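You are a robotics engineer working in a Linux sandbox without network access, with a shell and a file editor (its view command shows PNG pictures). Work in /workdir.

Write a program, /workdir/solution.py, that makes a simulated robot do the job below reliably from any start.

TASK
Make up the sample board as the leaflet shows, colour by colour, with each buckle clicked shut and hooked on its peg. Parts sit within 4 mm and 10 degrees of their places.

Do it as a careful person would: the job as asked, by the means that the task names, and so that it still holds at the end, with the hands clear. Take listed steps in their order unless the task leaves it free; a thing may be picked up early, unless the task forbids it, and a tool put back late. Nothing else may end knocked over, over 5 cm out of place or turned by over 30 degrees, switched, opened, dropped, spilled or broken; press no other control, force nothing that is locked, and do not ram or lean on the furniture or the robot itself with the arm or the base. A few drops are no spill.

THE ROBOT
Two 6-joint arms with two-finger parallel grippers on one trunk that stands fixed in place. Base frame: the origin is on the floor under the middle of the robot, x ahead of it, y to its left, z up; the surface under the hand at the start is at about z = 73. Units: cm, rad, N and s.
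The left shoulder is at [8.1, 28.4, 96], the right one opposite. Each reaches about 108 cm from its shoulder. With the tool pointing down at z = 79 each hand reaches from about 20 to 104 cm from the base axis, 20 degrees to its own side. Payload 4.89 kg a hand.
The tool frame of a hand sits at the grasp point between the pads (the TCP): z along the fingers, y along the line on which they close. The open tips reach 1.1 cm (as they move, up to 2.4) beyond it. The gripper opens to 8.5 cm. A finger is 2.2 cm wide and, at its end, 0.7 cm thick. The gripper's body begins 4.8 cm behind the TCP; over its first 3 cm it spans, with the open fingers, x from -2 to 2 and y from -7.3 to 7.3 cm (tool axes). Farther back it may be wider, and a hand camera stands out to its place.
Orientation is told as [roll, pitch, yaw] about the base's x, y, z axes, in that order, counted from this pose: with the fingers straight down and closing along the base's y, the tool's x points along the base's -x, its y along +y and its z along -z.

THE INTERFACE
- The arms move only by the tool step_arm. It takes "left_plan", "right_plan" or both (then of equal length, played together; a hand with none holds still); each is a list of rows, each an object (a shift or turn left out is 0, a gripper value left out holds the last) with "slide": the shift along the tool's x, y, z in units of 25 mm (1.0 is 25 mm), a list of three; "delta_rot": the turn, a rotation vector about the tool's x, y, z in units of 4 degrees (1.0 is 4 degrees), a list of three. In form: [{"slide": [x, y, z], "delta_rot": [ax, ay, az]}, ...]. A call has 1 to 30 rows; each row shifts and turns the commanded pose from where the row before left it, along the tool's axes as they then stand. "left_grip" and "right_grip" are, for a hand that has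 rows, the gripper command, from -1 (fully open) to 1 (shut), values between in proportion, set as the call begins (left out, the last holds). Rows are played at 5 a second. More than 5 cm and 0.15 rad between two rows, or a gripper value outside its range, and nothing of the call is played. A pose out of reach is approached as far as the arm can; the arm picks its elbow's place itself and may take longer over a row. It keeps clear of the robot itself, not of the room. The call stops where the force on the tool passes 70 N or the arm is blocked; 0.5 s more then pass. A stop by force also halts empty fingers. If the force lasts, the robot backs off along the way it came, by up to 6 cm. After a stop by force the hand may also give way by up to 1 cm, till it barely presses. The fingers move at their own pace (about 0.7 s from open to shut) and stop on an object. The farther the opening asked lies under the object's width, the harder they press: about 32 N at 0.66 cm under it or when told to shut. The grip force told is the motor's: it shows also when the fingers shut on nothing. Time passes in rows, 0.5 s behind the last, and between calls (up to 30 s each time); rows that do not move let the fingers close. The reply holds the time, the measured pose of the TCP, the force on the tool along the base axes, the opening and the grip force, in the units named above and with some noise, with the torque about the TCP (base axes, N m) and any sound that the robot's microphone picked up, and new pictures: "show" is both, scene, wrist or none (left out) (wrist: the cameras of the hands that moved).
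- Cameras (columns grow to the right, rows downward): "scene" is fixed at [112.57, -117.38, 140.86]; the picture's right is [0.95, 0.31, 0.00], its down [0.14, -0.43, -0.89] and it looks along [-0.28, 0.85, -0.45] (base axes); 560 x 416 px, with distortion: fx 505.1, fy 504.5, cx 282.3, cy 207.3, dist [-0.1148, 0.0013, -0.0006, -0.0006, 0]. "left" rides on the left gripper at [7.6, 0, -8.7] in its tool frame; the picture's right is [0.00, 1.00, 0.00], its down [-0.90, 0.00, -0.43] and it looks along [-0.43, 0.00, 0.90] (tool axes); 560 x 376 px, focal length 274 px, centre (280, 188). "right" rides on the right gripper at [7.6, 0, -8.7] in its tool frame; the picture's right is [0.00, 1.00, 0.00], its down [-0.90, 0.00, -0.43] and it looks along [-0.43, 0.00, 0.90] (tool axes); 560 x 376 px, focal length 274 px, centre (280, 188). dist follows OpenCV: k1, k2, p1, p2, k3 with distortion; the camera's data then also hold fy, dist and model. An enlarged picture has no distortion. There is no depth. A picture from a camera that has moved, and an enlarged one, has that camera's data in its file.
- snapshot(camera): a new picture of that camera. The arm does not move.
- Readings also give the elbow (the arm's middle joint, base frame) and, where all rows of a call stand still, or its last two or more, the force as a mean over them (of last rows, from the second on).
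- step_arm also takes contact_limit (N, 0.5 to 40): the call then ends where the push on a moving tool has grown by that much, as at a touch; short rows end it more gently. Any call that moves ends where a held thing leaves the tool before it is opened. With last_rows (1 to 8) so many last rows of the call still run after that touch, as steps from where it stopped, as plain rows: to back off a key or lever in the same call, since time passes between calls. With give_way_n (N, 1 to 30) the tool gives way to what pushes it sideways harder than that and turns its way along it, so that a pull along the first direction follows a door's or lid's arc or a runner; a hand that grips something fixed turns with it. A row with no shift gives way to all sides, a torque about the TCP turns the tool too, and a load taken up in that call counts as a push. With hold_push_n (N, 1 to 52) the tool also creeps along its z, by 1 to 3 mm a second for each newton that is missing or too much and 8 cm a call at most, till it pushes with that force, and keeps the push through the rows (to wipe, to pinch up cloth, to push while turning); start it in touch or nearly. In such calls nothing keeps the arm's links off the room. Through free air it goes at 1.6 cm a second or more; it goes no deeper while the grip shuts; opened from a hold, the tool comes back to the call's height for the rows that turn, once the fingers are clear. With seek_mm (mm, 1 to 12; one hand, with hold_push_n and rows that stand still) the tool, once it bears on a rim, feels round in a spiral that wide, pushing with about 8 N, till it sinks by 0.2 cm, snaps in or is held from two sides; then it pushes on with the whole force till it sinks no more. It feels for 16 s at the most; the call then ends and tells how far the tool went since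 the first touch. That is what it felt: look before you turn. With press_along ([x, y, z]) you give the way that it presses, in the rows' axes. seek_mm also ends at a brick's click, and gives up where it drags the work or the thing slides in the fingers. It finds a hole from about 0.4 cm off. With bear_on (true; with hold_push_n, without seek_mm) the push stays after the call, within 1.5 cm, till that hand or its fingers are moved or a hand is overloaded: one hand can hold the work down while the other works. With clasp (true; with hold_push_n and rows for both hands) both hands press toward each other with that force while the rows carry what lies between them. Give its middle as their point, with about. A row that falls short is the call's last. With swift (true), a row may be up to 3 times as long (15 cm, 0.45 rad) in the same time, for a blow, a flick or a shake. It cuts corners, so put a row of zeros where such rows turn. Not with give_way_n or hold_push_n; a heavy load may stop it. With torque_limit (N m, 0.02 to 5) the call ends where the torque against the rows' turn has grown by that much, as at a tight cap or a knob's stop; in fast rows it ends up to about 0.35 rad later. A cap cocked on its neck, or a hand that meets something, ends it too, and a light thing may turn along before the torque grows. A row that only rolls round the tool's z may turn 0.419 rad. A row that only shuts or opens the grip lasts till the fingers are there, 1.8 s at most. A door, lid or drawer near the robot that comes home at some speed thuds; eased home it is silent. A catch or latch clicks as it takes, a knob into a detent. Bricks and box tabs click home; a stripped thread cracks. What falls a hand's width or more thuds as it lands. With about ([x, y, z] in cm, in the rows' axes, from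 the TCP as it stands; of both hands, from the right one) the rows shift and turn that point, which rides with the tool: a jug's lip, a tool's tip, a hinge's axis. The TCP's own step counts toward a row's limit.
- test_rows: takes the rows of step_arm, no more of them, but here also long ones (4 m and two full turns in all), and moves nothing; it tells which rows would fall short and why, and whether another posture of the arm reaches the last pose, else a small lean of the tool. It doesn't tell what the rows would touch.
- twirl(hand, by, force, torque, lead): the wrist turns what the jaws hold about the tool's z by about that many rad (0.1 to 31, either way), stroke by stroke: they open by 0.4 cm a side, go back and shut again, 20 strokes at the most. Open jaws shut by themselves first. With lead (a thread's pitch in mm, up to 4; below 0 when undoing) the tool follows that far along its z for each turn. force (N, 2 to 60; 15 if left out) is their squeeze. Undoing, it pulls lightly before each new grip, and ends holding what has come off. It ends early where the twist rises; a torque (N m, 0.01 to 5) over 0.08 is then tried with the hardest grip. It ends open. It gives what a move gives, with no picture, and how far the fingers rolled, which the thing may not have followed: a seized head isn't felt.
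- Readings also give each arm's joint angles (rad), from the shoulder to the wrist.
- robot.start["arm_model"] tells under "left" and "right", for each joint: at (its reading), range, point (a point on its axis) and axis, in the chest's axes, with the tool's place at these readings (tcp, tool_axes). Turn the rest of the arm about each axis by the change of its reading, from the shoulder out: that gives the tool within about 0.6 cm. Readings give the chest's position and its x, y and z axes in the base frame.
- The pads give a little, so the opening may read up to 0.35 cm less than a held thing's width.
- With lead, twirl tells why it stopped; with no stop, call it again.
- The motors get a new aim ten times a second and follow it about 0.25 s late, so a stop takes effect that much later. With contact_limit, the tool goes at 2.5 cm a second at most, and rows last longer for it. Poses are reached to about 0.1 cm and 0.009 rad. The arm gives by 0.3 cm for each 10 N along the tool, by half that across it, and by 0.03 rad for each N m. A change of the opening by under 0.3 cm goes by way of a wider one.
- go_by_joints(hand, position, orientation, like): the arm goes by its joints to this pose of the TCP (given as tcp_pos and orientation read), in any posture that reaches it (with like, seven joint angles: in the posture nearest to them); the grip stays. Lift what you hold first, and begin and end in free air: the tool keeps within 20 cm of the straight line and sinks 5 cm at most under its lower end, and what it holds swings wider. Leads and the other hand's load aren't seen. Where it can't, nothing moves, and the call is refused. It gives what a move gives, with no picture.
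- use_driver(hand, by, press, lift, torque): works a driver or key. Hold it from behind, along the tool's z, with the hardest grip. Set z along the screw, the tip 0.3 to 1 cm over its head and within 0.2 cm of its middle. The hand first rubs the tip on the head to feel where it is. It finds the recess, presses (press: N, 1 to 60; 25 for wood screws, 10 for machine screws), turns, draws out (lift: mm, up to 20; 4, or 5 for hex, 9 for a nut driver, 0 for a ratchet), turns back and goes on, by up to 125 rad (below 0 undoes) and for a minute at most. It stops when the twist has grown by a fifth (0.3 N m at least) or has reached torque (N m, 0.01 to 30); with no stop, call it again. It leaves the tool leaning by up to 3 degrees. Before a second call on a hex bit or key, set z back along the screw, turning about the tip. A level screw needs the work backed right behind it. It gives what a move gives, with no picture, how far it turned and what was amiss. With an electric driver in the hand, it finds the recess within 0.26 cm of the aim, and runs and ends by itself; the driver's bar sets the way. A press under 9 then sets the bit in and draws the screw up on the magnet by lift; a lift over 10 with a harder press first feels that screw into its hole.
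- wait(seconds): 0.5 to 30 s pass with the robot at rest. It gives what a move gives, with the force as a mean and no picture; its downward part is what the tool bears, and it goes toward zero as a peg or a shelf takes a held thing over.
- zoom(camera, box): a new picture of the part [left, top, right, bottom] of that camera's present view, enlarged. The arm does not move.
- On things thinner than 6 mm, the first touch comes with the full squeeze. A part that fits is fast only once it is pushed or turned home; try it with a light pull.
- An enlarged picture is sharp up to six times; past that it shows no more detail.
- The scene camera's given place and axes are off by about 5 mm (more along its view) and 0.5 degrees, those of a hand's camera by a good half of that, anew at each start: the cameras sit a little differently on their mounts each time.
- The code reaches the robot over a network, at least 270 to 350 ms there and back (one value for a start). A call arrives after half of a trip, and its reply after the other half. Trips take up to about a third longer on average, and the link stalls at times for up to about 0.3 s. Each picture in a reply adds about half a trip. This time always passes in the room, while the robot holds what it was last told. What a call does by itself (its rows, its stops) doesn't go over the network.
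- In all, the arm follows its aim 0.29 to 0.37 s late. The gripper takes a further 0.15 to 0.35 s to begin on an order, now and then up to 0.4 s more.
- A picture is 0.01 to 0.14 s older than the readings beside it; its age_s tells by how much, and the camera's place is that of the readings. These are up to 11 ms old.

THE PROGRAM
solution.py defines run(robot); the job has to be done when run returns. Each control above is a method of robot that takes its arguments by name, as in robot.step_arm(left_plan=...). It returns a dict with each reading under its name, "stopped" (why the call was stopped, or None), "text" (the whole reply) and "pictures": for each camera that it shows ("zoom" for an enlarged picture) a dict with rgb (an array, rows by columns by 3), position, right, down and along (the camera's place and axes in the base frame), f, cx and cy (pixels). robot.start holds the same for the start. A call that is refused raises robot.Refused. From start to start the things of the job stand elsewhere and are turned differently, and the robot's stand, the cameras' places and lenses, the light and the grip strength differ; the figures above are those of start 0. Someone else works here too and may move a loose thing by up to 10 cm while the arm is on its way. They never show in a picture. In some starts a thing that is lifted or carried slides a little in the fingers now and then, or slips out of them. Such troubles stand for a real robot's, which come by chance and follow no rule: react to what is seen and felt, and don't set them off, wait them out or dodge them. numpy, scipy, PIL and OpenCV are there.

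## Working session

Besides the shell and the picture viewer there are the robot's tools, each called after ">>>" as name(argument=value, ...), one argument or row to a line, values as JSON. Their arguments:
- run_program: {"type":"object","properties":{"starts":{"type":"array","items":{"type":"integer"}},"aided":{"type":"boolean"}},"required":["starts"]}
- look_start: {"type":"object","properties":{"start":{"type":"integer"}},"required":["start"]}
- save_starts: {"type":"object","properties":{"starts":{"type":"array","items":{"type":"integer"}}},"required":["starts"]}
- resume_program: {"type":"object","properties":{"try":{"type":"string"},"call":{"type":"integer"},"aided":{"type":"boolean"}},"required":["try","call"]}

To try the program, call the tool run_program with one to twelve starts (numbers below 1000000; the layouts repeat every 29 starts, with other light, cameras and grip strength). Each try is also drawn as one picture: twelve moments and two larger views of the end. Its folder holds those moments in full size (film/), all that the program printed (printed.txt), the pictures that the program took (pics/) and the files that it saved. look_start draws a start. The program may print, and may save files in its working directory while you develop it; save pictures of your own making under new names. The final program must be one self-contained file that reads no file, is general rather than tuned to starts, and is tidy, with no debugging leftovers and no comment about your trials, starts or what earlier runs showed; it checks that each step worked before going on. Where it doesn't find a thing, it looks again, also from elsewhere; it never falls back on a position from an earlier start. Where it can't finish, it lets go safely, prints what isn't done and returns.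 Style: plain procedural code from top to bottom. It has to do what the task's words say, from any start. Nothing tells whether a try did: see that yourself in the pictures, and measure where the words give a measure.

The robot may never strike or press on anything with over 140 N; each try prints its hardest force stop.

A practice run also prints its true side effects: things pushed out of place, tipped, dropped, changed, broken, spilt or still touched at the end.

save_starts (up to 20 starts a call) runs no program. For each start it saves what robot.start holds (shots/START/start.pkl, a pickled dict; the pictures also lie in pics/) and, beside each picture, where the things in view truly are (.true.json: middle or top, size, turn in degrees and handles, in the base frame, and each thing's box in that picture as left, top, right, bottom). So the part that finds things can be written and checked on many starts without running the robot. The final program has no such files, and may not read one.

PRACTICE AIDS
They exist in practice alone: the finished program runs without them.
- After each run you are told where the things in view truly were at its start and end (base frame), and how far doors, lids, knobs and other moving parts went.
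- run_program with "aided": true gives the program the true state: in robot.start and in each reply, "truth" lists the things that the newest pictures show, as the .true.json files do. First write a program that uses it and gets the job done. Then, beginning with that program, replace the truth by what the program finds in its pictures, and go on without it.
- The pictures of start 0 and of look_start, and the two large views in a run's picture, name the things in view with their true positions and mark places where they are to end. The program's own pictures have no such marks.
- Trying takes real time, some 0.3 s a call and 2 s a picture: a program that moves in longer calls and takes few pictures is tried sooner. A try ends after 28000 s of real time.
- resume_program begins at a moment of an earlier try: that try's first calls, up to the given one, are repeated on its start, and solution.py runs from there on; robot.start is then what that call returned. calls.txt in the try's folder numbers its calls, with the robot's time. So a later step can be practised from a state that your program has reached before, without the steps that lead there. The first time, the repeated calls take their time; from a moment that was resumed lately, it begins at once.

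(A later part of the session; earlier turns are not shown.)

>>> run_program(
  starts=[290,291,292,293,294,295,296,297,298,299,300,303],
  aided=false,
)

```text
start 290: the program ran to its end; ended at 1028 s after 482 calls; force stops 0; side effects: none; picture: runs/022_start290/film.png
truly, at the start (base frame, cm): sample board middle [86.1, -3.4, 74.2], turned -47.0 degrees; red buckle socket middle [105.7, -31.5, 73.6], turned -60.0 degrees; red cord toggle middle [81.3, -22.1, 74.7], turned -133.0 degrees; yellow buckle socket middle [64.8, 8.7, 73.6], turned -55.0 degrees; yellow cord toggle middle [76.9, -23.2, 74.7], turned -127.0 degrees; green buckle socket middle [107.3, -22.4, 73.6], turned -58.0 degrees; green cord toggle middle [54.5, 18.4, 74.7], turned -88.0 degrees; black buckle socket middle [63.9, 20.1, 73.6], turned -25.0 degrees; black cord toggle middle [94.4, -34.2, 74.7], turned 27.0 degrees; blue sign middle [75.8, 27.3, 76.5], turned 20.0 degrees; red buckle clip middle [66.1, -6.7, 73.6], turned -21.0 degrees; yellow buckle clip middle [86.5, -25.5, 73.6], turned -30.0 degrees; green buckle clip middle [56.2, 1.5, 73.6], turned -65.0 degrees; black buckle clip middle [96.6, -26.9, 73.6], turned -35.0 degrees; sign rest middle [75.8, 27.3, 73.7], turned 20.0 degrees; green webbing roll middle [84.4, 38.4, 76.7], turned 45.0 degrees
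truly, at the end (base frame, cm): sample board middle [86.3, -3.2, 74.2], turned -48.0 degrees; red buckle socket middle [78.9, 4.6, 74.8], turned -47.0 degrees; red cord toggle middle [82.3, 7.9, 75.9], turned -48.0 degrees; yellow buckle socket middle [83.8, -0.8, 74.8], turned -47.0 degrees; yellow cord toggle middle [87.3, 2.6, 75.9], turned -48.0 degrees; green buckle socket middle [88.6, -6.1, 74.9], turned -48.0 degrees; green cord toggle middle [92.1, -2.8, 75.9], turned -47.0 degrees; black buckle socket middle [93.5, -11.3, 74.9], turned -48.0 degrees; black cord toggle middle [97.0, -8.0, 75.9], turned -48.0 degrees; blue sign middle [91.9, 1.8, 77.2], turned -48.0 degrees; red buckle clip middle [77.3, 3.0, 74.8], turned -47.0 degrees; yellow buckle clip middle [82.1, -2.3, 74.8], turned -47.0 degrees; green buckle clip middle [86.9, -7.6, 74.9], turned -48.0 degrees; black buckle clip middle [91.8, -12.8, 74.9], turned -48.0 degrees
The board is made up.

start 291: the program ran to its end; ended at 1036 s after 487 calls; force stops 0; side effects: none; picture: runs/022_start291/film.png
truly, at the start (base frame, cm): sample board middle [78.3, -13.7, 74.2], turned -34.0 degrees; red buckle socket middle [105.1, -29.1, 73.6], turned -38.0 degrees; red cord toggle middle [98.4, -24.4, 74.7], turned 66.0 degrees; yellow buckle socket middle [71.2, 10.0, 73.6], turned -85.0 degrees; yellow cord toggle middle [73.1, -31.1, 74.7], turned 142.0 degrees; green buckle socket middle [102.2, -19.1, 73.6], turned -43.0 degrees; green cord toggle middle [56.7, -15.1, 74.7], turned 28.0 degrees; black buckle socket middle [45.1, 4.3, 73.6], turned -66.0 degrees; black cord toggle middle [87.1, -1.8, 74.7], turned -143.0 degrees; blue sign middle [65.9, 20.1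, 76.5], turned 13.0 degrees; red buckle clip middle [59.5, -1.2, 73.6], turned -46.0 degrees; yellow buckle clip middle [90.2, -32.8, 73.6], turned -35.0 degrees; green buckle clip middle [50.5, -7.8, 73.6], turned -33.0 degrees; black buckle clip middle [76.6, -36.5, 73.6], turned -52.0 degrees; sign rest middle [65.9, 20.1, 73.7], turned 13.0 degrees; green webbing roll middle [77.3, 31.3, 76.7], turned 45.0 degrees
truly, at the end (base frame, cm): sample board middle [78.5, -13.7, 74.2], turned -34.0 degrees; red buckle socket middle [69.6, -7.7, 74.8], turned -34.0 degrees; red cord toggle middle [72.2, -3.8, 75.9], turned -34.0 degrees; yellow buckle socket middle [75.5, -11.8, 74.8], turned -34.0 degrees; yellow cord toggle middle [78.1, -7.8, 75.9], turned 144.0 degrees; green buckle socket middle [81.5, -15.9, 74.9], turned -34.0 degrees; green cord toggle middle [84.1, -11.8, 75.9], turned 146.0 degrees; black buckle socket middle [87.3, -19.8, 74.8], turned -34.0 degrees; black cord toggle middle [90.1, -15.9, 75.9], turned 145.0 degrees; blue sign middle [82.9, -7.4, 77.2], turned -34.0 degrees; red buckle clip middle [68.3, -9.6, 74.8], turned -34.0 degrees; yellow buckle clip middle [74.3, -13.7, 74.8], turned -34.0 degrees; green buckle clip middle [80.2, -17.7, 74.9], turned -34.0 degrees; black buckle clip middle [86.1, -21.6, 74.8], turned -34.0 degrees
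the blue sign does not go into its place
The board is made up.

start 292: the program ran to its end; ended at 953 s after 458 calls; force stops 0; side effects: none; picture: runs/022_start292/film.png
truly, at the start (base frame, cm): sample board middle [76.7, -13.2, 74.2], turned -36.0 degrees; red buckle socket middle [100.1, -38.0, 73.6], turned -29.0 degrees; red cord toggle middle [56.4, -14.3, 74.7], turned -38.0 degrees; yellow buckle socket middle [67.1, 9.8, 73.6], turned -32.0 degrees; yellow cord toggle middle [85.6, -46.4, 74.7], turned 42.0 degrees; green buckle socket middle [97.6, -25.6, 73.6], turned -83.0 degrees; green cord toggle middle [68.9, -34.6, 74.7], turned -76.0 degrees; black buckle socket middle [57.4, 14.2, 73.6], turned -13.0 degrees; black cord toggle middle [46.6, 1.0, 74.7], turned 29.0 degrees; blue sign middle [73.5, 16.3, 76.5], turned -3.0 degrees; red buckle clip middle [57.6, 1.1, 73.6], turned -62.0 degrees; yellow buckle clip middle [89.6, -32.7, 73.6], turned -43.0 degrees; green buckle clip middle [48.8, -8.3, 73.6], turned -64.0 degrees; black buckle clip middle [80.5, -41.0, 73.6], turned -86.0 degrees; green webbing roll middle [77.3, 31.3, 76.7], turned 45.0 degrees; black webbing roll middle [76.9, 31.7, 74.2], turned 45.0 degrees
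truly, at the end (base frame, cm): sample board middle [76.9, -13.0, 74.2], turned -36.0 degrees; red buckle socket middle [68.0, -6.8, 74.9], turned -36.0 degrees; red cord toggle middle [70.9, -2.9, 75.9], turned 143.0 degrees; yellow buckle socket middle [73.8, -11.0, 74.9], turned -36.0 degrees; yellow cord toggle middle [76.7, -7.1, 75.9], turned -35.0 degrees; green buckle socket middle [79.6, -15.2, 74.8], turned -36.0 degrees; green cord toggle middle [82.5, -11.3, 75.9], turned 144.0 degrees; black buckle socket middle [85.6, -19.5, 74.8], turned -36.0 degrees; black cord toggle middle [88.3, -15.6, 75.9], turned -36.0 degrees; blue sign middle [81.4, -6.9, 77.2], turned -36.0 degrees; red buckle clip middle [66.7, -8.6, 74.9], turned -36.0 degrees; yellow buckle clip middle [72.5, -12.8, 74.9], turned -36.0 degrees; green buckle clip middle [78.3, -17.0, 74.8], turned -36.0 degrees; black buckle clip middle [84.3, -21.3, 74.8], turned -36.0 degrees
the black clip is not where it should be
stopped in row 7 (left hand): the held thing left the tool; the commanded pose is now the measured one
the blue sign has slipped out of the fingers
The board is made up.

start 293: the program ran to its end; ended at 911 s after 440 calls; force stops 0; side effects: none; picture: runs/022_start293/film.png
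truly, at the start (base frame, cm): sample board middle [74.5, 48.5, 74.2], turned 7.0 degrees; red buckle socket middle [106.8, 53.5, 73.6], turned 39.0 degrees; red cord toggle middle [70.7, 31.6, 74.7], turned -106.0 degrees; yellow buckle socket middle [52.3, 56.4, 73.6], turned -4.0 degrees; yellow cord toggle middle [51.9, 41.2, 74.7], turned 81.0 degrees; green buckle socket middle [96.8, 58.3, 73.6], turned 6.0 degrees; green cord toggle middle [39.6, 31.1, 74.7], turned 109.0 degrees; black buckle socket middle [37.1, 50.1, 73.6], turned 12.0 degrees; black cord toggle middle [47.8, 50.3, 74.7], turned -143.0 degrees; blue sign middle [41.9, 60.2, 76.5], turned 59.0 degrees; red buckle clip middle [53.8, 47.6, 73.6], turned -7.0 degrees; yellow buckle clip middle [95.4, 47.1, 73.6], turned 8.0 degrees; green buckle clip middle [50.5, 32.0, 73.6], turned 36.0 degrees; black buckle clip middle [98.0, 32.3, 73.6], turned 11.0 degrees; sign rest middle [41.9, 60.2, 73.7], turned 59.0 degrees; green webbing roll middle [42.5, 81.8, 76.7], turned 90.0 degrees
truly, at the end (base frame, cm): sample board middle [74.5, 48.9, 74.2], turned 6.0 degrees; red buckle socket middle [63.8, 47.4, 74.8], turned 7.0 degrees; red cord toggle middle [63.2, 52.2, 75.9], turned 6.0 degrees; yellow buckle socket middle [71.0, 48.3, 74.8], turned 6.0 degrees; yellow cord toggle middle [70.4, 53.0, 75.9], turned -176.0 degrees; green buckle socket middle [78.1, 49.1, 74.9], turned 6.0 degrees; green cord toggle middle [77.5, 53.9, 75.9], turned -174.0 degrees; black buckle socket middle [85.2, 49.8, 74.8], turned 6.0 degrees; black cord toggle middle [84.6, 54.6, 75.9], turned -174.0 degrees; blue sign middle [73.6, 56.4, 77.2], turned 6.0 degrees; red buckle clip middle [64.0, 45.2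, 74.8], turned 7.0 degrees; yellow buckle clip middle [71.2, 46.1, 74.8], turned 6.0 degrees; green buckle clip middle [78.3, 46.8, 74.9], turned 6.0 degrees; black buckle clip middle [85.4, 47.6, 74.8], turned 6.0 degrees; sign rest middle [41.9, 60.2, 73.7], turned 59.0 degrees
The board is made up.

start 294: the program ran to its end; ended at 850 s after 401 calls; force stops 0; side effects: none; picture: runs/022_start294/film.png
truly, at the start (base frame, cm): sample board middle [83.3, -15.5, 74.2], turned -37.0 degrees; red buckle socket middle [108.4, -36.9, 73.6], turned -45.0 degrees; red cord toggle middle [68.5, -25.4, 74.7], turned 58.0 degrees; yellow buckle socket middle [76.7, 7.0, 73.6], turned -56.0 degrees; yellow cord toggle middle [89.6, -37.8, 74.7], turned -142.0 degrees; green buckle socket middle [106.9, -22.6, 73.6], turned -51.0 degrees; green cord toggle middle [64.5, 12.8, 74.7], turned -118.0 degrees; black buckle socket middle [61.3, 7.5, 73.6], turned -48.0 degrees; black cord toggle middle [81.2, -38.7, 74.7], turned 98.0 degrees; blue sign middle [69.9, 17.0, 76.5], turned -12.0 degrees; red buckle clip middle [64.4, -1.0, 73.6], turned -59.0 degrees; yellow buckle clip middle [97.5, -31.0, 73.6], turned -28.0 degrees; green buckle clip middle [54.4, -9.1, 73.6], turned -39.0 degrees; black buckle clip middle [93.2, -42.4, 73.6], turned -46.0 degrees; green webbing roll middle [84.4, 31.3, 76.7], turned 45.0 degrees; black webbing roll middle [84.0, 31.7, 74.2], turned 45.0 degrees
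truly, at the end (base frame, cm): sample board middle [83.5, -15.2, 74.2], turned -36.0 degrees; red buckle socket middle [74.6, -9.1, 74.8], turned -36.0 degrees; red cord toggle middle [77.5, -5.1, 75.9], turned 145.0 degrees; yellow buckle socket middle [80.5, -13.2, 74.9], turned -36.0 degrees; yellow cord toggle middle [83.3, -9.4, 75.9], turned 143.0 degrees; green buckle socket middle [86.2, -17.5, 74.9], turned -37.0 degrees; green cord toggle middle [89.1, -13.7, 75.9], turned 143.0 degrees; black buckle socket middle [92.1, -21.8, 74.9], turned -36.0 degrees; black cord toggle middle [94.9, -18.0, 75.9], turned -37.0 degrees; blue sign middle [87.9, -9.1, 77.2], turned 144.0 degrees; red buckle clip middle [73.3, -10.9, 74.8], turned -36.0 degrees; yellow buckle clip middle [79.2, -15.0, 74.9], turned -36.0 degrees; green buckle clip middle [84.9, -19.3, 74.9], turned -37.0 degrees; black buckle clip middle [90.7, -23.6, 74.9], turned -36.0 degrees
The board is made up.

start 295: the program ran to its end; ended at 862 s after 406 calls; force stops 0; side effects: none; picture: runs/022_start295/film.png
truly, at the start (base frame, cm): sample board middle [82.2, -19.1, 74.2], turned -44.0 degrees; red buckle socket middle [101.3, -44.8, 73.6], turned -46.0 degrees; red cord toggle middle [84.9, -42.5, 74.7], turned -175.0 degrees; yellow buckle socket middle [68.7, -3.3, 73.6], turned -75.0 degrees; yellow cord toggle middle [88.2, -5.7, 74.7], turned -177.0 degrees; green buckle socket middle [105.4, -26.9, 73.6], turned -49.0 degrees; green cord toggle middle [83.6, -37.9, 74.7], turned -118.0 degrees; black buckle socket middle [60.7, 8.7, 73.6], turned -27.0 degrees; black cord toggle middle [61.7, -27.5, 74.7], turned -36.0 degrees; blue sign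 middle [68.7, 19.1, 76.5], turned 27.0 degrees; red buckle clip middle [57.9, -17.7, 73.6], turned -57.0 degrees; yellow buckle clip middle [95.2, -35.1, 73.6], turned -42.0 degrees; green buckle clip middle [54.3, -7.0, 73.6], turned -19.0 degrees; black buckle clip middle [91.1, -46.7, 73.6], turned -67.0 degrees; sign rest middle [68.7, 19.1, 73.7], turned 27.0 degrees; green webbing roll middle [80.8, 27.8, 76.7], turned 45.0 degrees
truly, at the end (base frame, cm): sample board middle [82.6, -18.7, 74.2], turned -44.0 degrees; red buckle socket middle [74.7, -11.4, 74.9], turned -43.0 degrees; red cord toggle middle [77.9, -8.0, 75.9], turned 136.0 degrees; yellow buckle socket middle [79.9, -16.3, 74.8], turned -44.0 degrees; yellow cord toggle middle [83.1, -12.9, 75.9], turned 135.0 degrees; green buckle socket middle [85.0, -21.2, 74.9], turned -44.0 degrees; green cord toggle middle [88.3, -17.8, 75.9], turned -44.0 degrees; black buckle socket middle [90.2, -26.3, 74.8], turned -44.0 degrees; black cord toggle middle [93.5, -22.9, 75.9], turned -45.0 degrees; blue sign middle [87.8, -13.1, 77.2], turned -44.0 degrees; red buckle clip middle [73.2, -13.1, 74.9], turned -43.0 degrees; yellow buckle clip middle [78.4, -18.0, 74.8], turned -44.0 degrees; green buckle clip middle [83.4, -22.8, 74.9], turned -44.0 degrees; black buckle clip middle [88.7, -27.9, 74.8], turned -44.0 degrees
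The board is made up.

start 296: the program ran to its end; ended at 927 s after 450 calls; force stops 0; side effects: none; picture: runs/022_start296/film.png
truly, at the start (base frame, cm): sample board middle [74.7, 45.5, 74.2], turned -3.0 degrees; red buckle socket middle [105.1, 47.9, 73.6], turned -15.0 degrees; red cord toggle middle [91.1, 25.1, 74.7], turned 144.0 degrees; yellow buckle socket middle [52.1, 50.0, 73.6], turned 12.0 degrees; yellow cord toggle middle [75.5, 58.0, 74.7], turned 139.0 degrees; green buckle socket middle [98.5, 55.8, 73.6], turned -17.0 degrees; green cord toggle middle [55.9, 26.0, 74.7], turned -75.0 degrees; black buckle socket middle [39.1, 43.4, 73.6], turned 41.0 degrees; black cord toggle middle [79.3, 25.9, 74.7], turned -80.0 degrees; blue sign middle [38.8, 54.7, 76.5], turned 60.0 degrees; red buckle clip middle [50.4, 40.5, 73.6], turned 10.0 degrees; yellow buckle clip middle [97.1, 39.1, 73.6], turned 0.0 degrees; green buckle clip middle [46.9, 30.1, 73.6], turned -16.0 degrees; black buckle clip middle [98.5, 28.1, 73.6], turned -4.0 degrees; sign rest middle [38.8, 54.7, 73.7], turned 60.0 degrees; green webbing roll middle [42.5, 76.8, 76.7], turned 90.0 degrees
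truly, at the end (base frame, cm): sample board middle [74.7, 45.8, 74.2], turned -3.0 degrees; red buckle socket middle [64.0, 46.1, 74.8], turned -3.0 degrees; red cord toggle middle [64.2, 50.9, 75.9], turned -4.0 degrees; yellow buckle socket middle [71.1, 45.8, 74.9], turned -3.0 degrees; yellow cord toggle middle [71.3, 50.5, 75.9], turned 175.0 degrees; green buckle socket middle [78.2, 45.4, 74.9], turned -3.0 degrees; green cord toggle middle [78.6, 50.2, 75.9], turned 176.0 degrees; black buckle socket middle [85.5, 45.0, 74.8], turned -3.0 degrees; black cord toggle middle [85.7, 49.7, 75.9], turned -3.0 degrees; blue sign middle [75.1, 53.4, 77.2], turned -3.0 degrees; red buckle clip middle [63.9, 43.9, 74.8], turned -3.0 degrees; yellow buckle clip middle [71.0, 43.6, 74.9], turned -3.0 degrees; green buckle clip middle [78.1, 43.2, 74.9], turned -3.0 degrees; black buckle clip middle [85.4, 42.8, 74.8], turned -3.0 degrees; sign rest middle [38.8, 54.7, 73.7], turned 60.0 degrees; green webbing roll middle [42.5, 76.8, 76.7], turned 90.0 degrees
the black clip is not where it should be
The board is made up.

start 297: the program ran to its end; ended at 825 s after 394 calls; force stops 0; side effects: none; picture: runs/022_start297/film.png
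truly, at the start (base frame, cm): sample board middle [79.4, -15.5, 74.2], turned -46.0 degrees; red buckle socket middle [93.5, -41.4, 73.6], turned -65.0 degrees; red cord toggle middle [60.5, -17.9, 74.7], turned 48.0 degrees; yellow buckle socket middle [65.0, 7.4, 73.6], turned -67.0 degrees; yellow cord toggle middle [86.0, -39.8, 74.7], turned -42.0 degrees; green buckle socket middle [99.4, -29.3, 73.6], turned -44.0 degrees; green cord toggle middle [69.1, -23.9, 74.7], turned 110.0 degrees; black buckle socket middle [52.5, 10.3, 73.6], turned -32.0 degrees; black cord toggle middle [74.0, 4.9, 74.7], turned -134.0 degrees; blue sign middle [66.1, 20.4, 76.5], turned 9.0 degrees; red buckle clip middle [60.5, -1.3, 73.6], turned -18.0 degrees; yellow buckle clip middle [90.3, -32.3, 73.6], turned -32.0 degrees; green buckle clip middle [52.4, -9.7, 73.6], turned -12.0 degrees; black buckle clip middle [78.0, -36.4, 73.6], turned -29.0 degrees; sign rest middle [66.1, 20.4, 73.7], turned 9.0 degrees; green webbing roll middle [77.3, 31.3, 76.7], turned 45.0 degrees
truly, at the end (base frame, cm): sample board middle [79.7, -15.2, 74.2], turned -46.0 degrees; red buckle socket middle [72.0, -7.6, 74.8], turned -46.0 degrees; red cord toggle middle [75.4, -4.2, 75.9], turned -46.0 degrees; yellow buckle socket middle [77.1, -12.8, 74.9], turned -46.0 degrees; yellow cord toggle middle [80.5, -9.5, 75.9], turned -47.0 degrees; green buckle socket middle [82.0, -18.0, 74.9], turned -46.0 degrees; green cord toggle middle [85.5, -14.6, 75.9], turned 133.0 degrees; black buckle socket middle [87.0, -23.1, 74.9], turned -46.0 degrees; black cord toggle middle [90.5, -19.8, 75.9], turned -46.0 degrees; blue sign middle [85.1, -10.0, 77.2], turned -46.0 degrees;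 red buckle clip middle [70.4, -9.1, 74.8], turned -46.0 degrees; yellow buckle clip middle [75.5, -14.4, 74.9], turned -46.0 degrees; green buckle clip middle [80.3, -19.5, 74.9], turned -46.0 degrees; black buckle clip middle [85.4, -24.6, 74.9], turned -46.0 degrees
The board is made up.

start 298: the program ran to its end; ended at 873 s after 418 calls; force stops 0; side effects: none; picture: runs/022_start298/film.png
truly, at the start (base frame, cm): sample board middle [84.6, -9.9, 74.2], turned -50.0 degrees; red buckle socket middle [108.8, -33.2, 73.6], turned -49.0 degrees; red cord toggle middle [55.9, -4.8, 74.7], turned 107.0 degrees; yellow buckle socket middle [73.6, 11.0, 73.6], turned -50.0 degrees; yellow cord toggle middle [71.4, -18.3, 74.7], turned 64.0 degrees; green buckle socket middle [107.9, -20.4, 73.6], turned -24.0 degrees; green cord toggle middle [72.9, -24.4, 74.7], turned -149.0 degrees; black buckle socket middle [58.8, 11.9, 73.6], turned -8.0 degrees; black cord toggle middle [93.9, -0.4, 74.7], turned -71.0 degrees; blue sign middle [69.7, 19.2, 76.5], turned 6.0 degrees; red buckle clip middle [66.8, 3.8, 73.6], turned -58.0 degrees; yellow buckle clip middle [99.7, -27.6, 73.6], turned -67.0 degrees; green buckle clip middle [62.5, -10.3, 73.6], turned -40.0 degrees; black buckle clip middle [95.0, -36.6, 73.6], turned -54.0 degrees; sign rest middle [69.7, 19.2, 73.7], turned 6.0 degrees; green webbing roll middle [87.9, 34.8, 76.7], turned 45.0 degrees
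truly, at the end (base frame, cm): sample board middle [84.9, -9.7, 74.2], turned -50.0 degrees; red buckle socket middle [77.8, -1.6, 74.9], turned -50.0 degrees; red cord toggle middle [81.5, 1.5, 75.9], turned 129.0 degrees; yellow buckle socket middle [82.5, -7.0, 74.9], turned -50.0 degrees; yellow cord toggle middle [86.1, -4.1, 75.9], turned 131.0 degrees; green buckle socket middle [87.1, -12.6, 74.9], turned -50.0 degrees; green cord toggle middle [90.7, -9.6, 75.9], turned 129.0 degrees; black buckle socket middle [91.7, -18.1, 74.8], turned -50.0 degrees; black cord toggle middle [95.3, -15.1, 75.9], turned -53.0 degrees; blue sign middle [90.6, -4.8, 77.2], turned -50.0 degrees; red buckle clip middle [76.1, -3.0, 74.9], turned -50.0 degrees; yellow buckle clip middle [80.8, -8.5, 74.9], turned -50.0 degrees; green buckle clip middle [85.4, -14.0, 74.9], turned -50.0 degrees; black buckle clip middle [90.0, -19.5, 74.8], turned -50.0 degrees
the red toggle is not where it should be
The board is made up.

start 299: the program ran to its end; ended at 913 s after 438 calls; force stops 0; side effects: none; picture: runs/022_start299/film.png
truly, at the start (base frame, cm): sample board middle [87.3, -11.7, 74.2], turned -38.0 degrees; red buckle socket middle [109.6, -38.5, 73.6], turned -51.0 degrees; red cord toggle middle [89.3, -41.3, 74.7], turned -82.0 degrees; yellow buckle socket middle [72.3, 9.0, 73.6], turned -32.0 degrees; yellow cord toggle middle [107.8, -18.3, 74.7], turned -122.0 degrees; green buckle socket middle [107.7, -29.5, 73.6], turned -30.0 degrees; green cord toggle middle [73.8, -20.1, 74.7], turned 161.0 degrees; black buckle socket middle [64.6, 1.2, 73.6], turned -59.0 degrees; black cord toggle middle [55.9, -12.5, 74.7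], turned 102.0 degrees; blue sign middle [75.6, 17.3, 76.5], turned -19.0 degrees; red buckle clip middle [65.1, -11.9, 73.6], turned -61.0 degrees; yellow buckle clip middle [97.1, -32.5, 73.6], turned -40.0 degrees; green buckle clip middle [55.1, -1.5, 73.6], turned -23.0 degrees; black buckle clip middle [82.6, -29.9, 73.6], turned -48.0 degrees; green webbing roll middle [84.4, 31.3, 76.7], turned 45.0 degrees; black webbing roll middle [84.0, 31.7, 74.2], turned 45.0 degrees
truly, at the end (base frame, cm): sample board middle [87.4, -11.5, 74.2], turned -38.0 degrees; red buckle socket middle [78.8, -4.9, 74.9], turned -38.0 degrees; red cord toggle middle [81.8, -1.2, 75.9], turned -39.0 degrees; yellow buckle socket middle [84.4, -9.3, 74.9], turned -38.0 degrees; yellow cord toggle middle [87.4, -5.6, 75.9], turned -37.0 degrees; green buckle socket middle [90.1, -13.8, 74.9], turned -39.0 degrees; green cord toggle middle [93.1, -10.1, 75.9], turned 142.0 degrees; black buckle socket middle [95.8, -18.2, 74.9], turned -39.0 degrees; black cord toggle middle [98.8, -14.4, 75.9], turned 142.0 degrees; blue sign middle [92.1, -5.4, 77.2], turned -38.0 degrees; red buckle clip middle [77.4, -6.6, 74.9], turned -38.0 degrees; yellow buckle clip middle [83.0, -11.0, 74.9], turned -38.0 degrees; green buckle clip middle [88.8, -15.6, 74.9], turned -39.0 degrees; black buckle clip middle [94.4, -19.9, 74.9], turned -39.0 degrees
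the green clip does not go into its place
The board is made up.

start 300: the program ran to its end; ended at 1173 s after 521 calls; force stops 0; side effects: none; picture: runs/022_start300/film.png
truly, at the start (base frame, cm): sample board middle [87.9, -7.5, 74.2], turned 141.0 degrees; red buckle socket middle [110.6, -30.8, 73.6], turned -42.0 degrees; red cord toggle middle [87.7, -36.9, 74.7], turned -170.0 degrees; yellow buckle socket middle [73.1, 9.8, 73.6], turned -29.0 degrees; yellow cord toggle middle [102.6, -40.0, 74.7], turned 78.0 degrees; green buckle socket middle [108.4, -17.3, 73.6], turned -17.0 degrees; green cord toggle middle [75.6, -22.6, 74.7], turned 65.0 degrees; black buckle socket middle [65.9, 13.8, 73.6], turned -5.0 degrees; black cord toggle middle [90.5, -30.2, 74.7], turned 122.0 degrees; blue sign middle [77.3, 22.1, 76.5], turned -8.0 degrees; red buckle clip middle [69.9, -11.6, 73.6], turned -49.0 degrees; yellow buckle clip middle [103.4, -27.0, 73.6], turned -23.0 degrees; green buckle clip middle [61.7, -1.9, 73.6], turned -31.0 degrees; black buckle clip middle [96.1, -35.9, 73.6], turned -34.0 degrees; sign rest middle [77.3, 22.1, 73.7], turned -8.0 degrees; green webbing roll middle [87.9, 34.8, 76.7], turned 45.0 degrees
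truly, at the end (base frame, cm): sample board middle [87.7, -7.8, 74.2], turned 141.0 degrees; red buckle socket middle [96.2, -14.5, 74.8], turned 141.0 degrees; red cord toggle middle [93.2, -18.2, 75.9], turned -40.0 degrees; yellow buckle socket middle [90.5, -9.9, 74.9], turned 141.0 degrees; yellow cord toggle middle [87.5, -13.7, 75.9], turned 140.0 degrees; green buckle socket middle [85.0, -5.4, 74.8], turned 141.0 degrees; green cord toggle middle [81.9, -9.1, 75.9], turned -39.0 degrees; black buckle socket middle [79.4, -0.9, 74.9], turned 141.0 degrees; black cord toggle middle [76.3, -4.6, 75.9], turned -39.0 degrees; blue sign middle [82.8, -13.7, 77.2], turned -39.0 degrees; red buckle clip middle [97.6, -12.8, 74.8], turned 141.0 degrees; yellow buckle clip middle [91.9, -8.2, 74.9], turned 141.0 degrees; green buckle clip middle [86.4, -3.7, 74.8], turned 141.0 degrees; black buckle clip middle [80.9, 0.8, 74.9], turned 141.0 degrees
the yellow clip does not go into its place
The board is made up.

start 303: the program ran to its end; ended at 873 s after 439 calls; force stops 0; side effects: none; picture: runs/022_start303/film.png
truly, at the start (base frame, cm): sample board middle [71.4, 52.4, 74.2], turned 1.0 degrees; red buckle socket middle [104.6, 63.6, 73.6], turned 23.0 degrees; red cord toggle middle [47.7, 36.7, 74.7], turned -28.0 degrees; yellow buckle socket middle [51.9, 62.7, 73.6], turned -13.0 degrees; yellow cord toggle middle [74.3, 67.8, 74.7], turned -10.0 degrees; green buckle socket middle [96.5, 66.1, 73.6], turned -32.0 degrees; green cord toggle middle [72.2, 31.5, 74.7], turned -111.0 degrees; black buckle socket middle [39.0, 45.2, 73.6], turned 15.0 degrees; black cord toggle middle [92.6, 46.2, 74.7], turned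 119.0 degrees; blue sign middle [43.0, 64.5, 76.5], turned 46.0 degrees; red buckle clip middle [49.6, 51.1, 73.6], turned -11.0 degrees; yellow buckle clip middle [94.5, 53.1, 73.6], turned 39.0 degrees; green buckle clip middle [57.0, 37.4, 73.6], turned -5.0 degrees; black buckle clip middle [100.9, 42.2, 73.6], turned 12.0 degrees; sign rest middle [43.0, 64.5, 73.7], turned 46.0 degrees
truly, at the end (base frame, cm): sample board middle [71.5, 52.7, 74.2], turned 1.0 degrees; red buckle socket middle [60.6, 52.3, 74.8], turned 2.0 degrees; red cord toggle middle [60.6, 57.0, 75.9], turned -1.0 degrees; yellow buckle socket middle [67.9, 52.5, 74.9], turned 1.0 degrees; yellow cord toggle middle [67.8, 57.3, 75.9], turned 1.0 degrees; green buckle socket middle [75.1, 52.7, 74.9], turned 1.0 degrees; green cord toggle middle [75.0, 57.4, 75.9], turned 2.0 degrees; black buckle socket middle [82.3, 52.9, 74.8], turned 1.0 degrees; black cord toggle middle [82.2, 57.6, 75.9], turned -179.0 degrees; blue sign middle [71.3, 60.3, 77.2], turned 1.0 degrees; red buckle clip middle [60.7, 50.1, 74.8], turned 2.0 degrees; yellow buckle clip middle [68.0, 50.3, 74.9], turned 1.0 degrees; green buckle clip middle [75.1, 50.4, 74.9], turned 1.0 degrees; black buckle clip middle [82.4, 50.6, 74.8], turned 1.0 degrees; sign rest middle [43.0, 64.5, 73.7], turned 46.0 degrees
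the black clip is not where it should be
The board is made up.
```

```bash
cd /workdir && ls runs/022_start292 && ls runs/022_start292/pics | head -20 && ls runs/022_start292/film && cat runs/022_start292/printed.txt && ls start0 start0/pics pics | head -40
```

```text
calls.txt
film
film.png
pics
printed.txt
solution.py
000_left.json
000_left.png
000_right.json
000_right.png
000_scene.json
000_scene.png
005_right.json
005_right.png
009_zoom.json
009_zoom.png
013_zoom.json
013_zoom.png
017_zoom.json
017_zoom.png
021_zoom.json
021_zoom.png
028_zoom.json
028_zoom.png
032_zoom.json
032_zoom.png
00_0s.png
01_36s.png
02_78s.png
03_109s.png
04_155s.png
05_220s.png
06_307s.png
07_433s.png
08_593s.png
09_703s.png
10_823s.png
11_953s.png
the black clip is not where it should be
stopped in row 7 (left hand): the held thing left the tool; the commanded pose is now the measured one
the blue sign has slipped out of the fingers
The board is made up.
pics:

start0:
pics

start0/pics:
000_left.json
000_left.png
000_right.json
000_right.png
000_scene.json
000_scene.png
```

View /workdir/runs/022_start292/film.png

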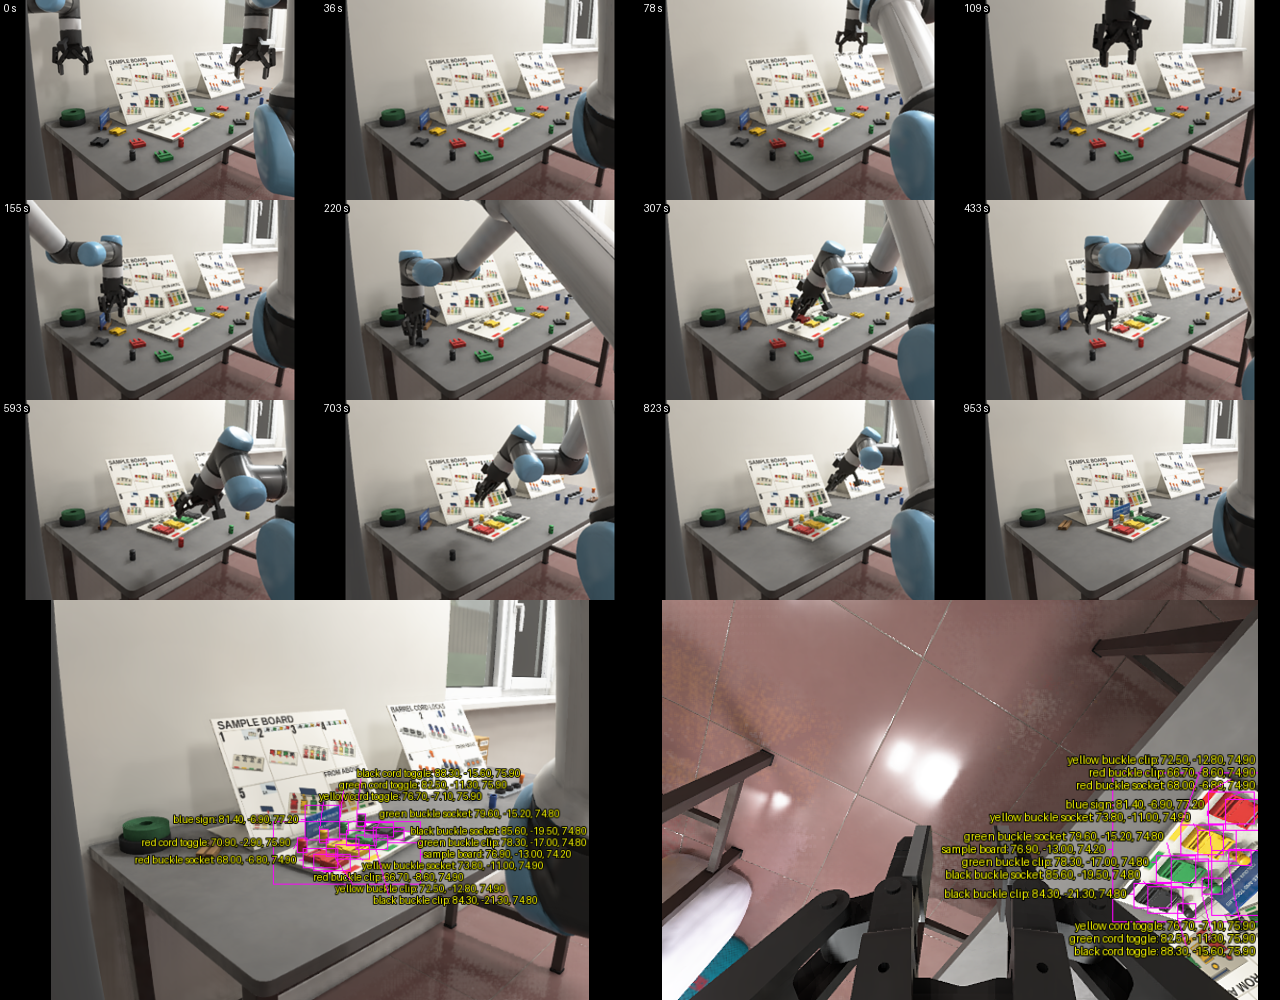

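```bash
mkdir -p /tmp/chk && cd /workdir && cat > dev/endcheck.py <<'EOF'
import sys, numpy as np
# rows: start, board, then per colour socket, toggle, clip ; sign
COL = (np.arange(4) - 1.5) * 7.2
def check(name, board, sockets, toggles, clips, sign):
    bx, by, bz, ba = board
    c, s = np.cos(np.radians(ba)), np.sin(np.radians(ba))
    def loc(p): 
        dx, dy = p[0]-bx, p[1]-by
        return np.array([c*dx+s*dy, -s*dx+c*dy, p[2]])
    worst, ang, shut = 0, 0, []
    for k in range(4):
        for p, y, z, mod in ((sockets[k], -0.2, 74.85, 360), (toggles[k], 4.623, 75.9, 180), (clips[k], -2.4, 74.85, 360)):
            worst = max(worst, np.linalg.norm(loc(p) - [COL[k], y, z]))
            ang = max(ang, abs((p[3]-ba+mod/2) % mod - mod/2))
        shut.append(np.hypot(sockets[k][0]-clips[k][0], sockets[k][1]-clips[k][1]))
    sg = np.linalg.norm(loc(sign) - [0, 7.59, 77.2]); sa = abs((sign[3]-ba+90) % 180 - 90)
    print(name, 'worst %.2f cm %d deg; sign %.2f cm %d deg; clip-socket' % (worst, ang, sg, sa), np.round(shut, 2))
for line in open(sys.argv[1]):
    v = [float(t) for t in line.replace(',', ' ').split()]
    if not v: continue
    q = np.array(v[1:]).reshape(-1, 4)
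    check(int(v[0]), q[0], q[1:9:2], q[2:9:2], q[10:14], q[9])
EOF
cat > /tmp/chk/022.txt <<'EOF'
290 86.3,-3.2,74.2,-48 78.9,4.6,74.8,-47 82.3,7.9,75.9,-48 83.8,-0.8,74.8,-47 87.3,2.6,75.9,-48 88.6,-6.1,74.9,-48 92.1,-2.8,75.9,-47 93.5,-11.3,74.9,-48 97.0,-8.0,75.9,-48 91.9,1.8,77.2,-48 77.3,3.0,74.8,-47 82.1,-2.3,74.8,-47 86.9,-7.6,74.9,-48 91.8,-12.8,74.9,-48
291 78.5,-13.7,74.2,-34 69.6,-7.7,74.8,-34 72.2,-3.8,75.9,-34 75.5,-11.8,74.8,-34 78.1,-7.8,75.9,144 81.5,-15.9,74.9,-34 84.1,-11.8,75.9,146 87.3,-19.8,74.8,-34 90.1,-15.9,75.9,145 82.9,-7.4,77.2,-34 68.3,-9.6,74.8,-34 74.3,-13.7,74.8,-34 80.2,-17.7,74.9,-34 86.1,-21.6,74.8,-34
292 76.9,-13.0,74.2,-36 68.0,-6.8,74.9,-36 70.9,-2.9,75.9,143 73.8,-11.0,74.9,-36 76.7,-7.1,75.9,-35 79.6,-15.2,74.8,-36 82.5,-11.3,75.9,144 85.6,-19.5,74.8,-36 88.3,-15.6,75.9,-36 81.4,-6.9,77.2,-36 66.7,-8.6,74.9,-36 72.5,-12.8,74.9,-36 78.3,-17.0,74.8,-36 84.3,-21.3,74.8,-36
293 74.5,48.9,74.2,6 63.8,47.4,74.8,7 63.2,52.2,75.9,6 71.0,48.3,74.8,6 70.4,53.0,75.9,-176 78.1,49.1,74.9,6 77.5,53.9,75.9,-174 85.2,49.8,74.8,6 84.6,54.6,75.9,-174 73.6,56.4,77.2,6 64.0,45.2,74.8,7 71.2,46.1,74.8,6 78.3,46.8,74.9,6 85.4,47.6,74.8,6
294 83.5,-15.2,74.2,-36 74.6,-9.1,74.8,-36 77.5,-5.1,75.9,145 80.5,-13.2,74.9,-36 83.3,-9.4,75.9,143 86.2,-17.5,74.9,-37 89.1,-13.7,75.9,143 92.1,-21.8,74.9,-36 94.9,-18.0,75.9,-37 87.9,-9.1,77.2,144 73.3,-10.9,74.8,-36 79.2,-15.0,74.9,-36 84.9,-19.3,74.9,-37 90.7,-23.6,74.9,-36
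295 82.6,-18.7,74.2,-44 74.7,-11.4,74.9,-43 77.9,-8.0,75.9,136 79.9,-16.3,74.8,-44 83.1,-12.9,75.9,135 85.0,-21.2,74.9,-44 88.3,-17.8,75.9,-44 90.2,-26.3,74.8,-44 93.5,-22.9,75.9,-45 87.8,-13.1,77.2,-44 73.2,-13.1,74.9,-43 78.4,-18.0,74.8,-44 83.4,-22.8,74.9,-44 88.7,-27.9,74.8,-44
296 74.7,45.8,74.2,-3 64.0,46.1,74.8,-3 64.2,50.9,75.9,-4 71.1,45.8,74.9,-3 71.3,50.5,75.9,175 78.2,45.4,74.9,-3 78.6,50.2,75.9,176 85.5,45.0,74.8,-3 85.7,49.7,75.9,-3 75.1,53.4,77.2,-3 63.9,43.9,74.8,-3 71.0,43.6,74.9,-3 78.1,43.2,74.9,-3 85.4,42.8,74.8,-3
297 79.7,-15.2,74.2,-46 72.0,-7.6,74.8,-46 75.4,-4.2,75.9,-46 77.1,-12.8,74.9,-46 80.5,-9.5,75.9,-47 82.0,-18.0,74.9,-46 85.5,-14.6,75.9,133 87.0,-23.1,74.9,-46 90.5,-19.8,75.9,-46 85.1,-10.0,77.2,-46 70.4,-9.1,74.8,-46 75.5,-14.4,74.9,-46 80.3,-19.5,74.9,-46 85.4,-24.6,74.9,-46
298 84.9,-9.7,74.2,-50 77.8,-1.6,74.9,-50 81.5,1.5,75.9,129 82.5,-7.0,74.9,-50 86.1,-4.1,75.9,131 87.1,-12.6,74.9,-50 90.7,-9.6,75.9,129 91.7,-18.1,74.8,-50 95.3,-15.1,75.9,-53 90.6,-4.8,77.2,-50 76.1,-3.0,74.9,-50 80.8,-8.5,74.9,-50 85.4,-14.0,74.9,-50 90.0,-19.5,74.8,-50
299 87.4,-11.5,74.2,-38 78.8,-4.9,74.9,-38 81.8,-1.2,75.9,-39 84.4,-9.3,74.9,-38 87.4,-5.6,75.9,-37 90.1,-13.8,74.9,-39 93.1,-10.1,75.9,142 95.8,-18.2,74.9,-39 98.8,-14.4,75.9,142 92.1,-5.4,77.2,-38 77.4,-6.6,74.9,-38 83.0,-11.0,74.9,-38 88.8,-15.6,74.9,-39 94.4,-19.9,74.9,-39
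300 87.7,-7.8,74.2,141 96.2,-14.5,74.8,141 93.2,-18.2,75.9,-40 90.5,-9.9,74.9,141 87.5,-13.7,75.9,140 85.0,-5.4,74.8,141 81.9,-9.1,75.9,-39 79.4,-0.9,74.9,141 76.3,-4.6,75.9,-39 82.8,-13.7,77.2,-39 97.6,-12.8,74.8,141 91.9,-8.2,74.9,141 86.4,-3.7,74.8,141 80.9,0.8,74.9,141
303 71.5,52.7,74.2,1 60.6,52.3,74.8,2 60.6,57.0,75.9,-1 67.9,52.5,74.9,1 67.8,57.3,75.9,1 75.1,52.7,74.9,1 75.0,57.4,75.9,2 82.3,52.9,74.8,1 82.2,57.6,75.9,-179 71.3,60.3,77.2,1 60.7,50.1,74.8,2 68.0,50.3,74.9,1 75.1,50.4,74.9,1 82.4,50.6,74.8,1
EOF
python3 dev/endcheck.py /tmp/chk/022.txt
python3 - <<'EOF'
import glob, cv2, numpy as np
ims=[]
for d in sorted(glob.glob('/workdir/runs/022_*')):
    f=sorted(glob.glob(d+'/pics/*_zoom.png'))[-1]
    im=cv2.resize(cv2.imread(f),(480,322)); cv2.putText(im,d[-3:],(5,20),0,0.7,(255,0,255),2); ims.append(im)
cv2.imwrite('/tmp/a.png',np.vstack([np.hstack(ims[i:i+3]) for i in range(0,12,3)]))
EOF
for d in runs/022_*; do echo $d $(grep -c snap $d/calls.txt); done; head -5 runs/022_start290/calls.txt | cut -c1-300
```

```text
290 worst 0.23 cm 1 deg; sign 0.09 cm 0 deg; clip-socket [2.26 2.27 2.27 2.27]
291 worst 0.21 cm 2 deg; sign 0.16 cm 0 deg; clip-socket [2.3  2.25 2.22 2.16]
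292 worst 0.13 cm 1 deg; sign 0.06 cm 0 deg; clip-socket [2.22 2.22 2.22 2.22]
293 worst 0.19 cm 2 deg; sign 0.12 cm 0 deg; clip-socket [2.21 2.21 2.31 2.21]
294 worst 0.20 cm 1 deg; sign 0.07 cm 0 deg; clip-socket [2.22 2.22 2.22 2.28]
295 worst 0.19 cm 1 deg; sign 0.16 cm 0 deg; clip-socket [2.27 2.27 2.26 2.19]
296 worst 0.15 cm 2 deg; sign 0.02 cm 0 deg; clip-socket [2.2 2.2 2.2 2.2]
297 worst 0.19 cm 1 deg; sign 0.09 cm 0 deg; clip-socket [2.19 2.26 2.27 2.19]
298 worst 0.13 cm 3 deg; sign 0.12 cm 0 deg; clip-socket [2.2  2.27 2.2  2.2 ]
299 worst 0.20 cm 1 deg; sign 0.12 cm 0 deg; clip-socket [2.2  2.2  2.22 2.2 ]
300 worst 0.13 cm 1 deg; sign 0.12 cm 0 deg; clip-socket [2.2  2.2  2.2  2.27]
303 worst 0.22 cm 2 deg; sign 0.07 cm 0 deg; clip-socket [2.2 2.2 2.3 2.3]
runs/022_start290 27
runs/022_start291 28
runs/022_start292 26
runs/022_start293 27
runs/022_start294 26
runs/022_start295 26
runs/022_start296 29
runs/022_start297 26
runs/022_start298 26
runs/022_start299 27
runs/022_start300 30
runs/022_start303 28
1 3.1 s step_arm
2 7.7 s step_arm
3 8.9 s step_arm
4 9.2 s snapshot
5 11.8 s step_arm
```

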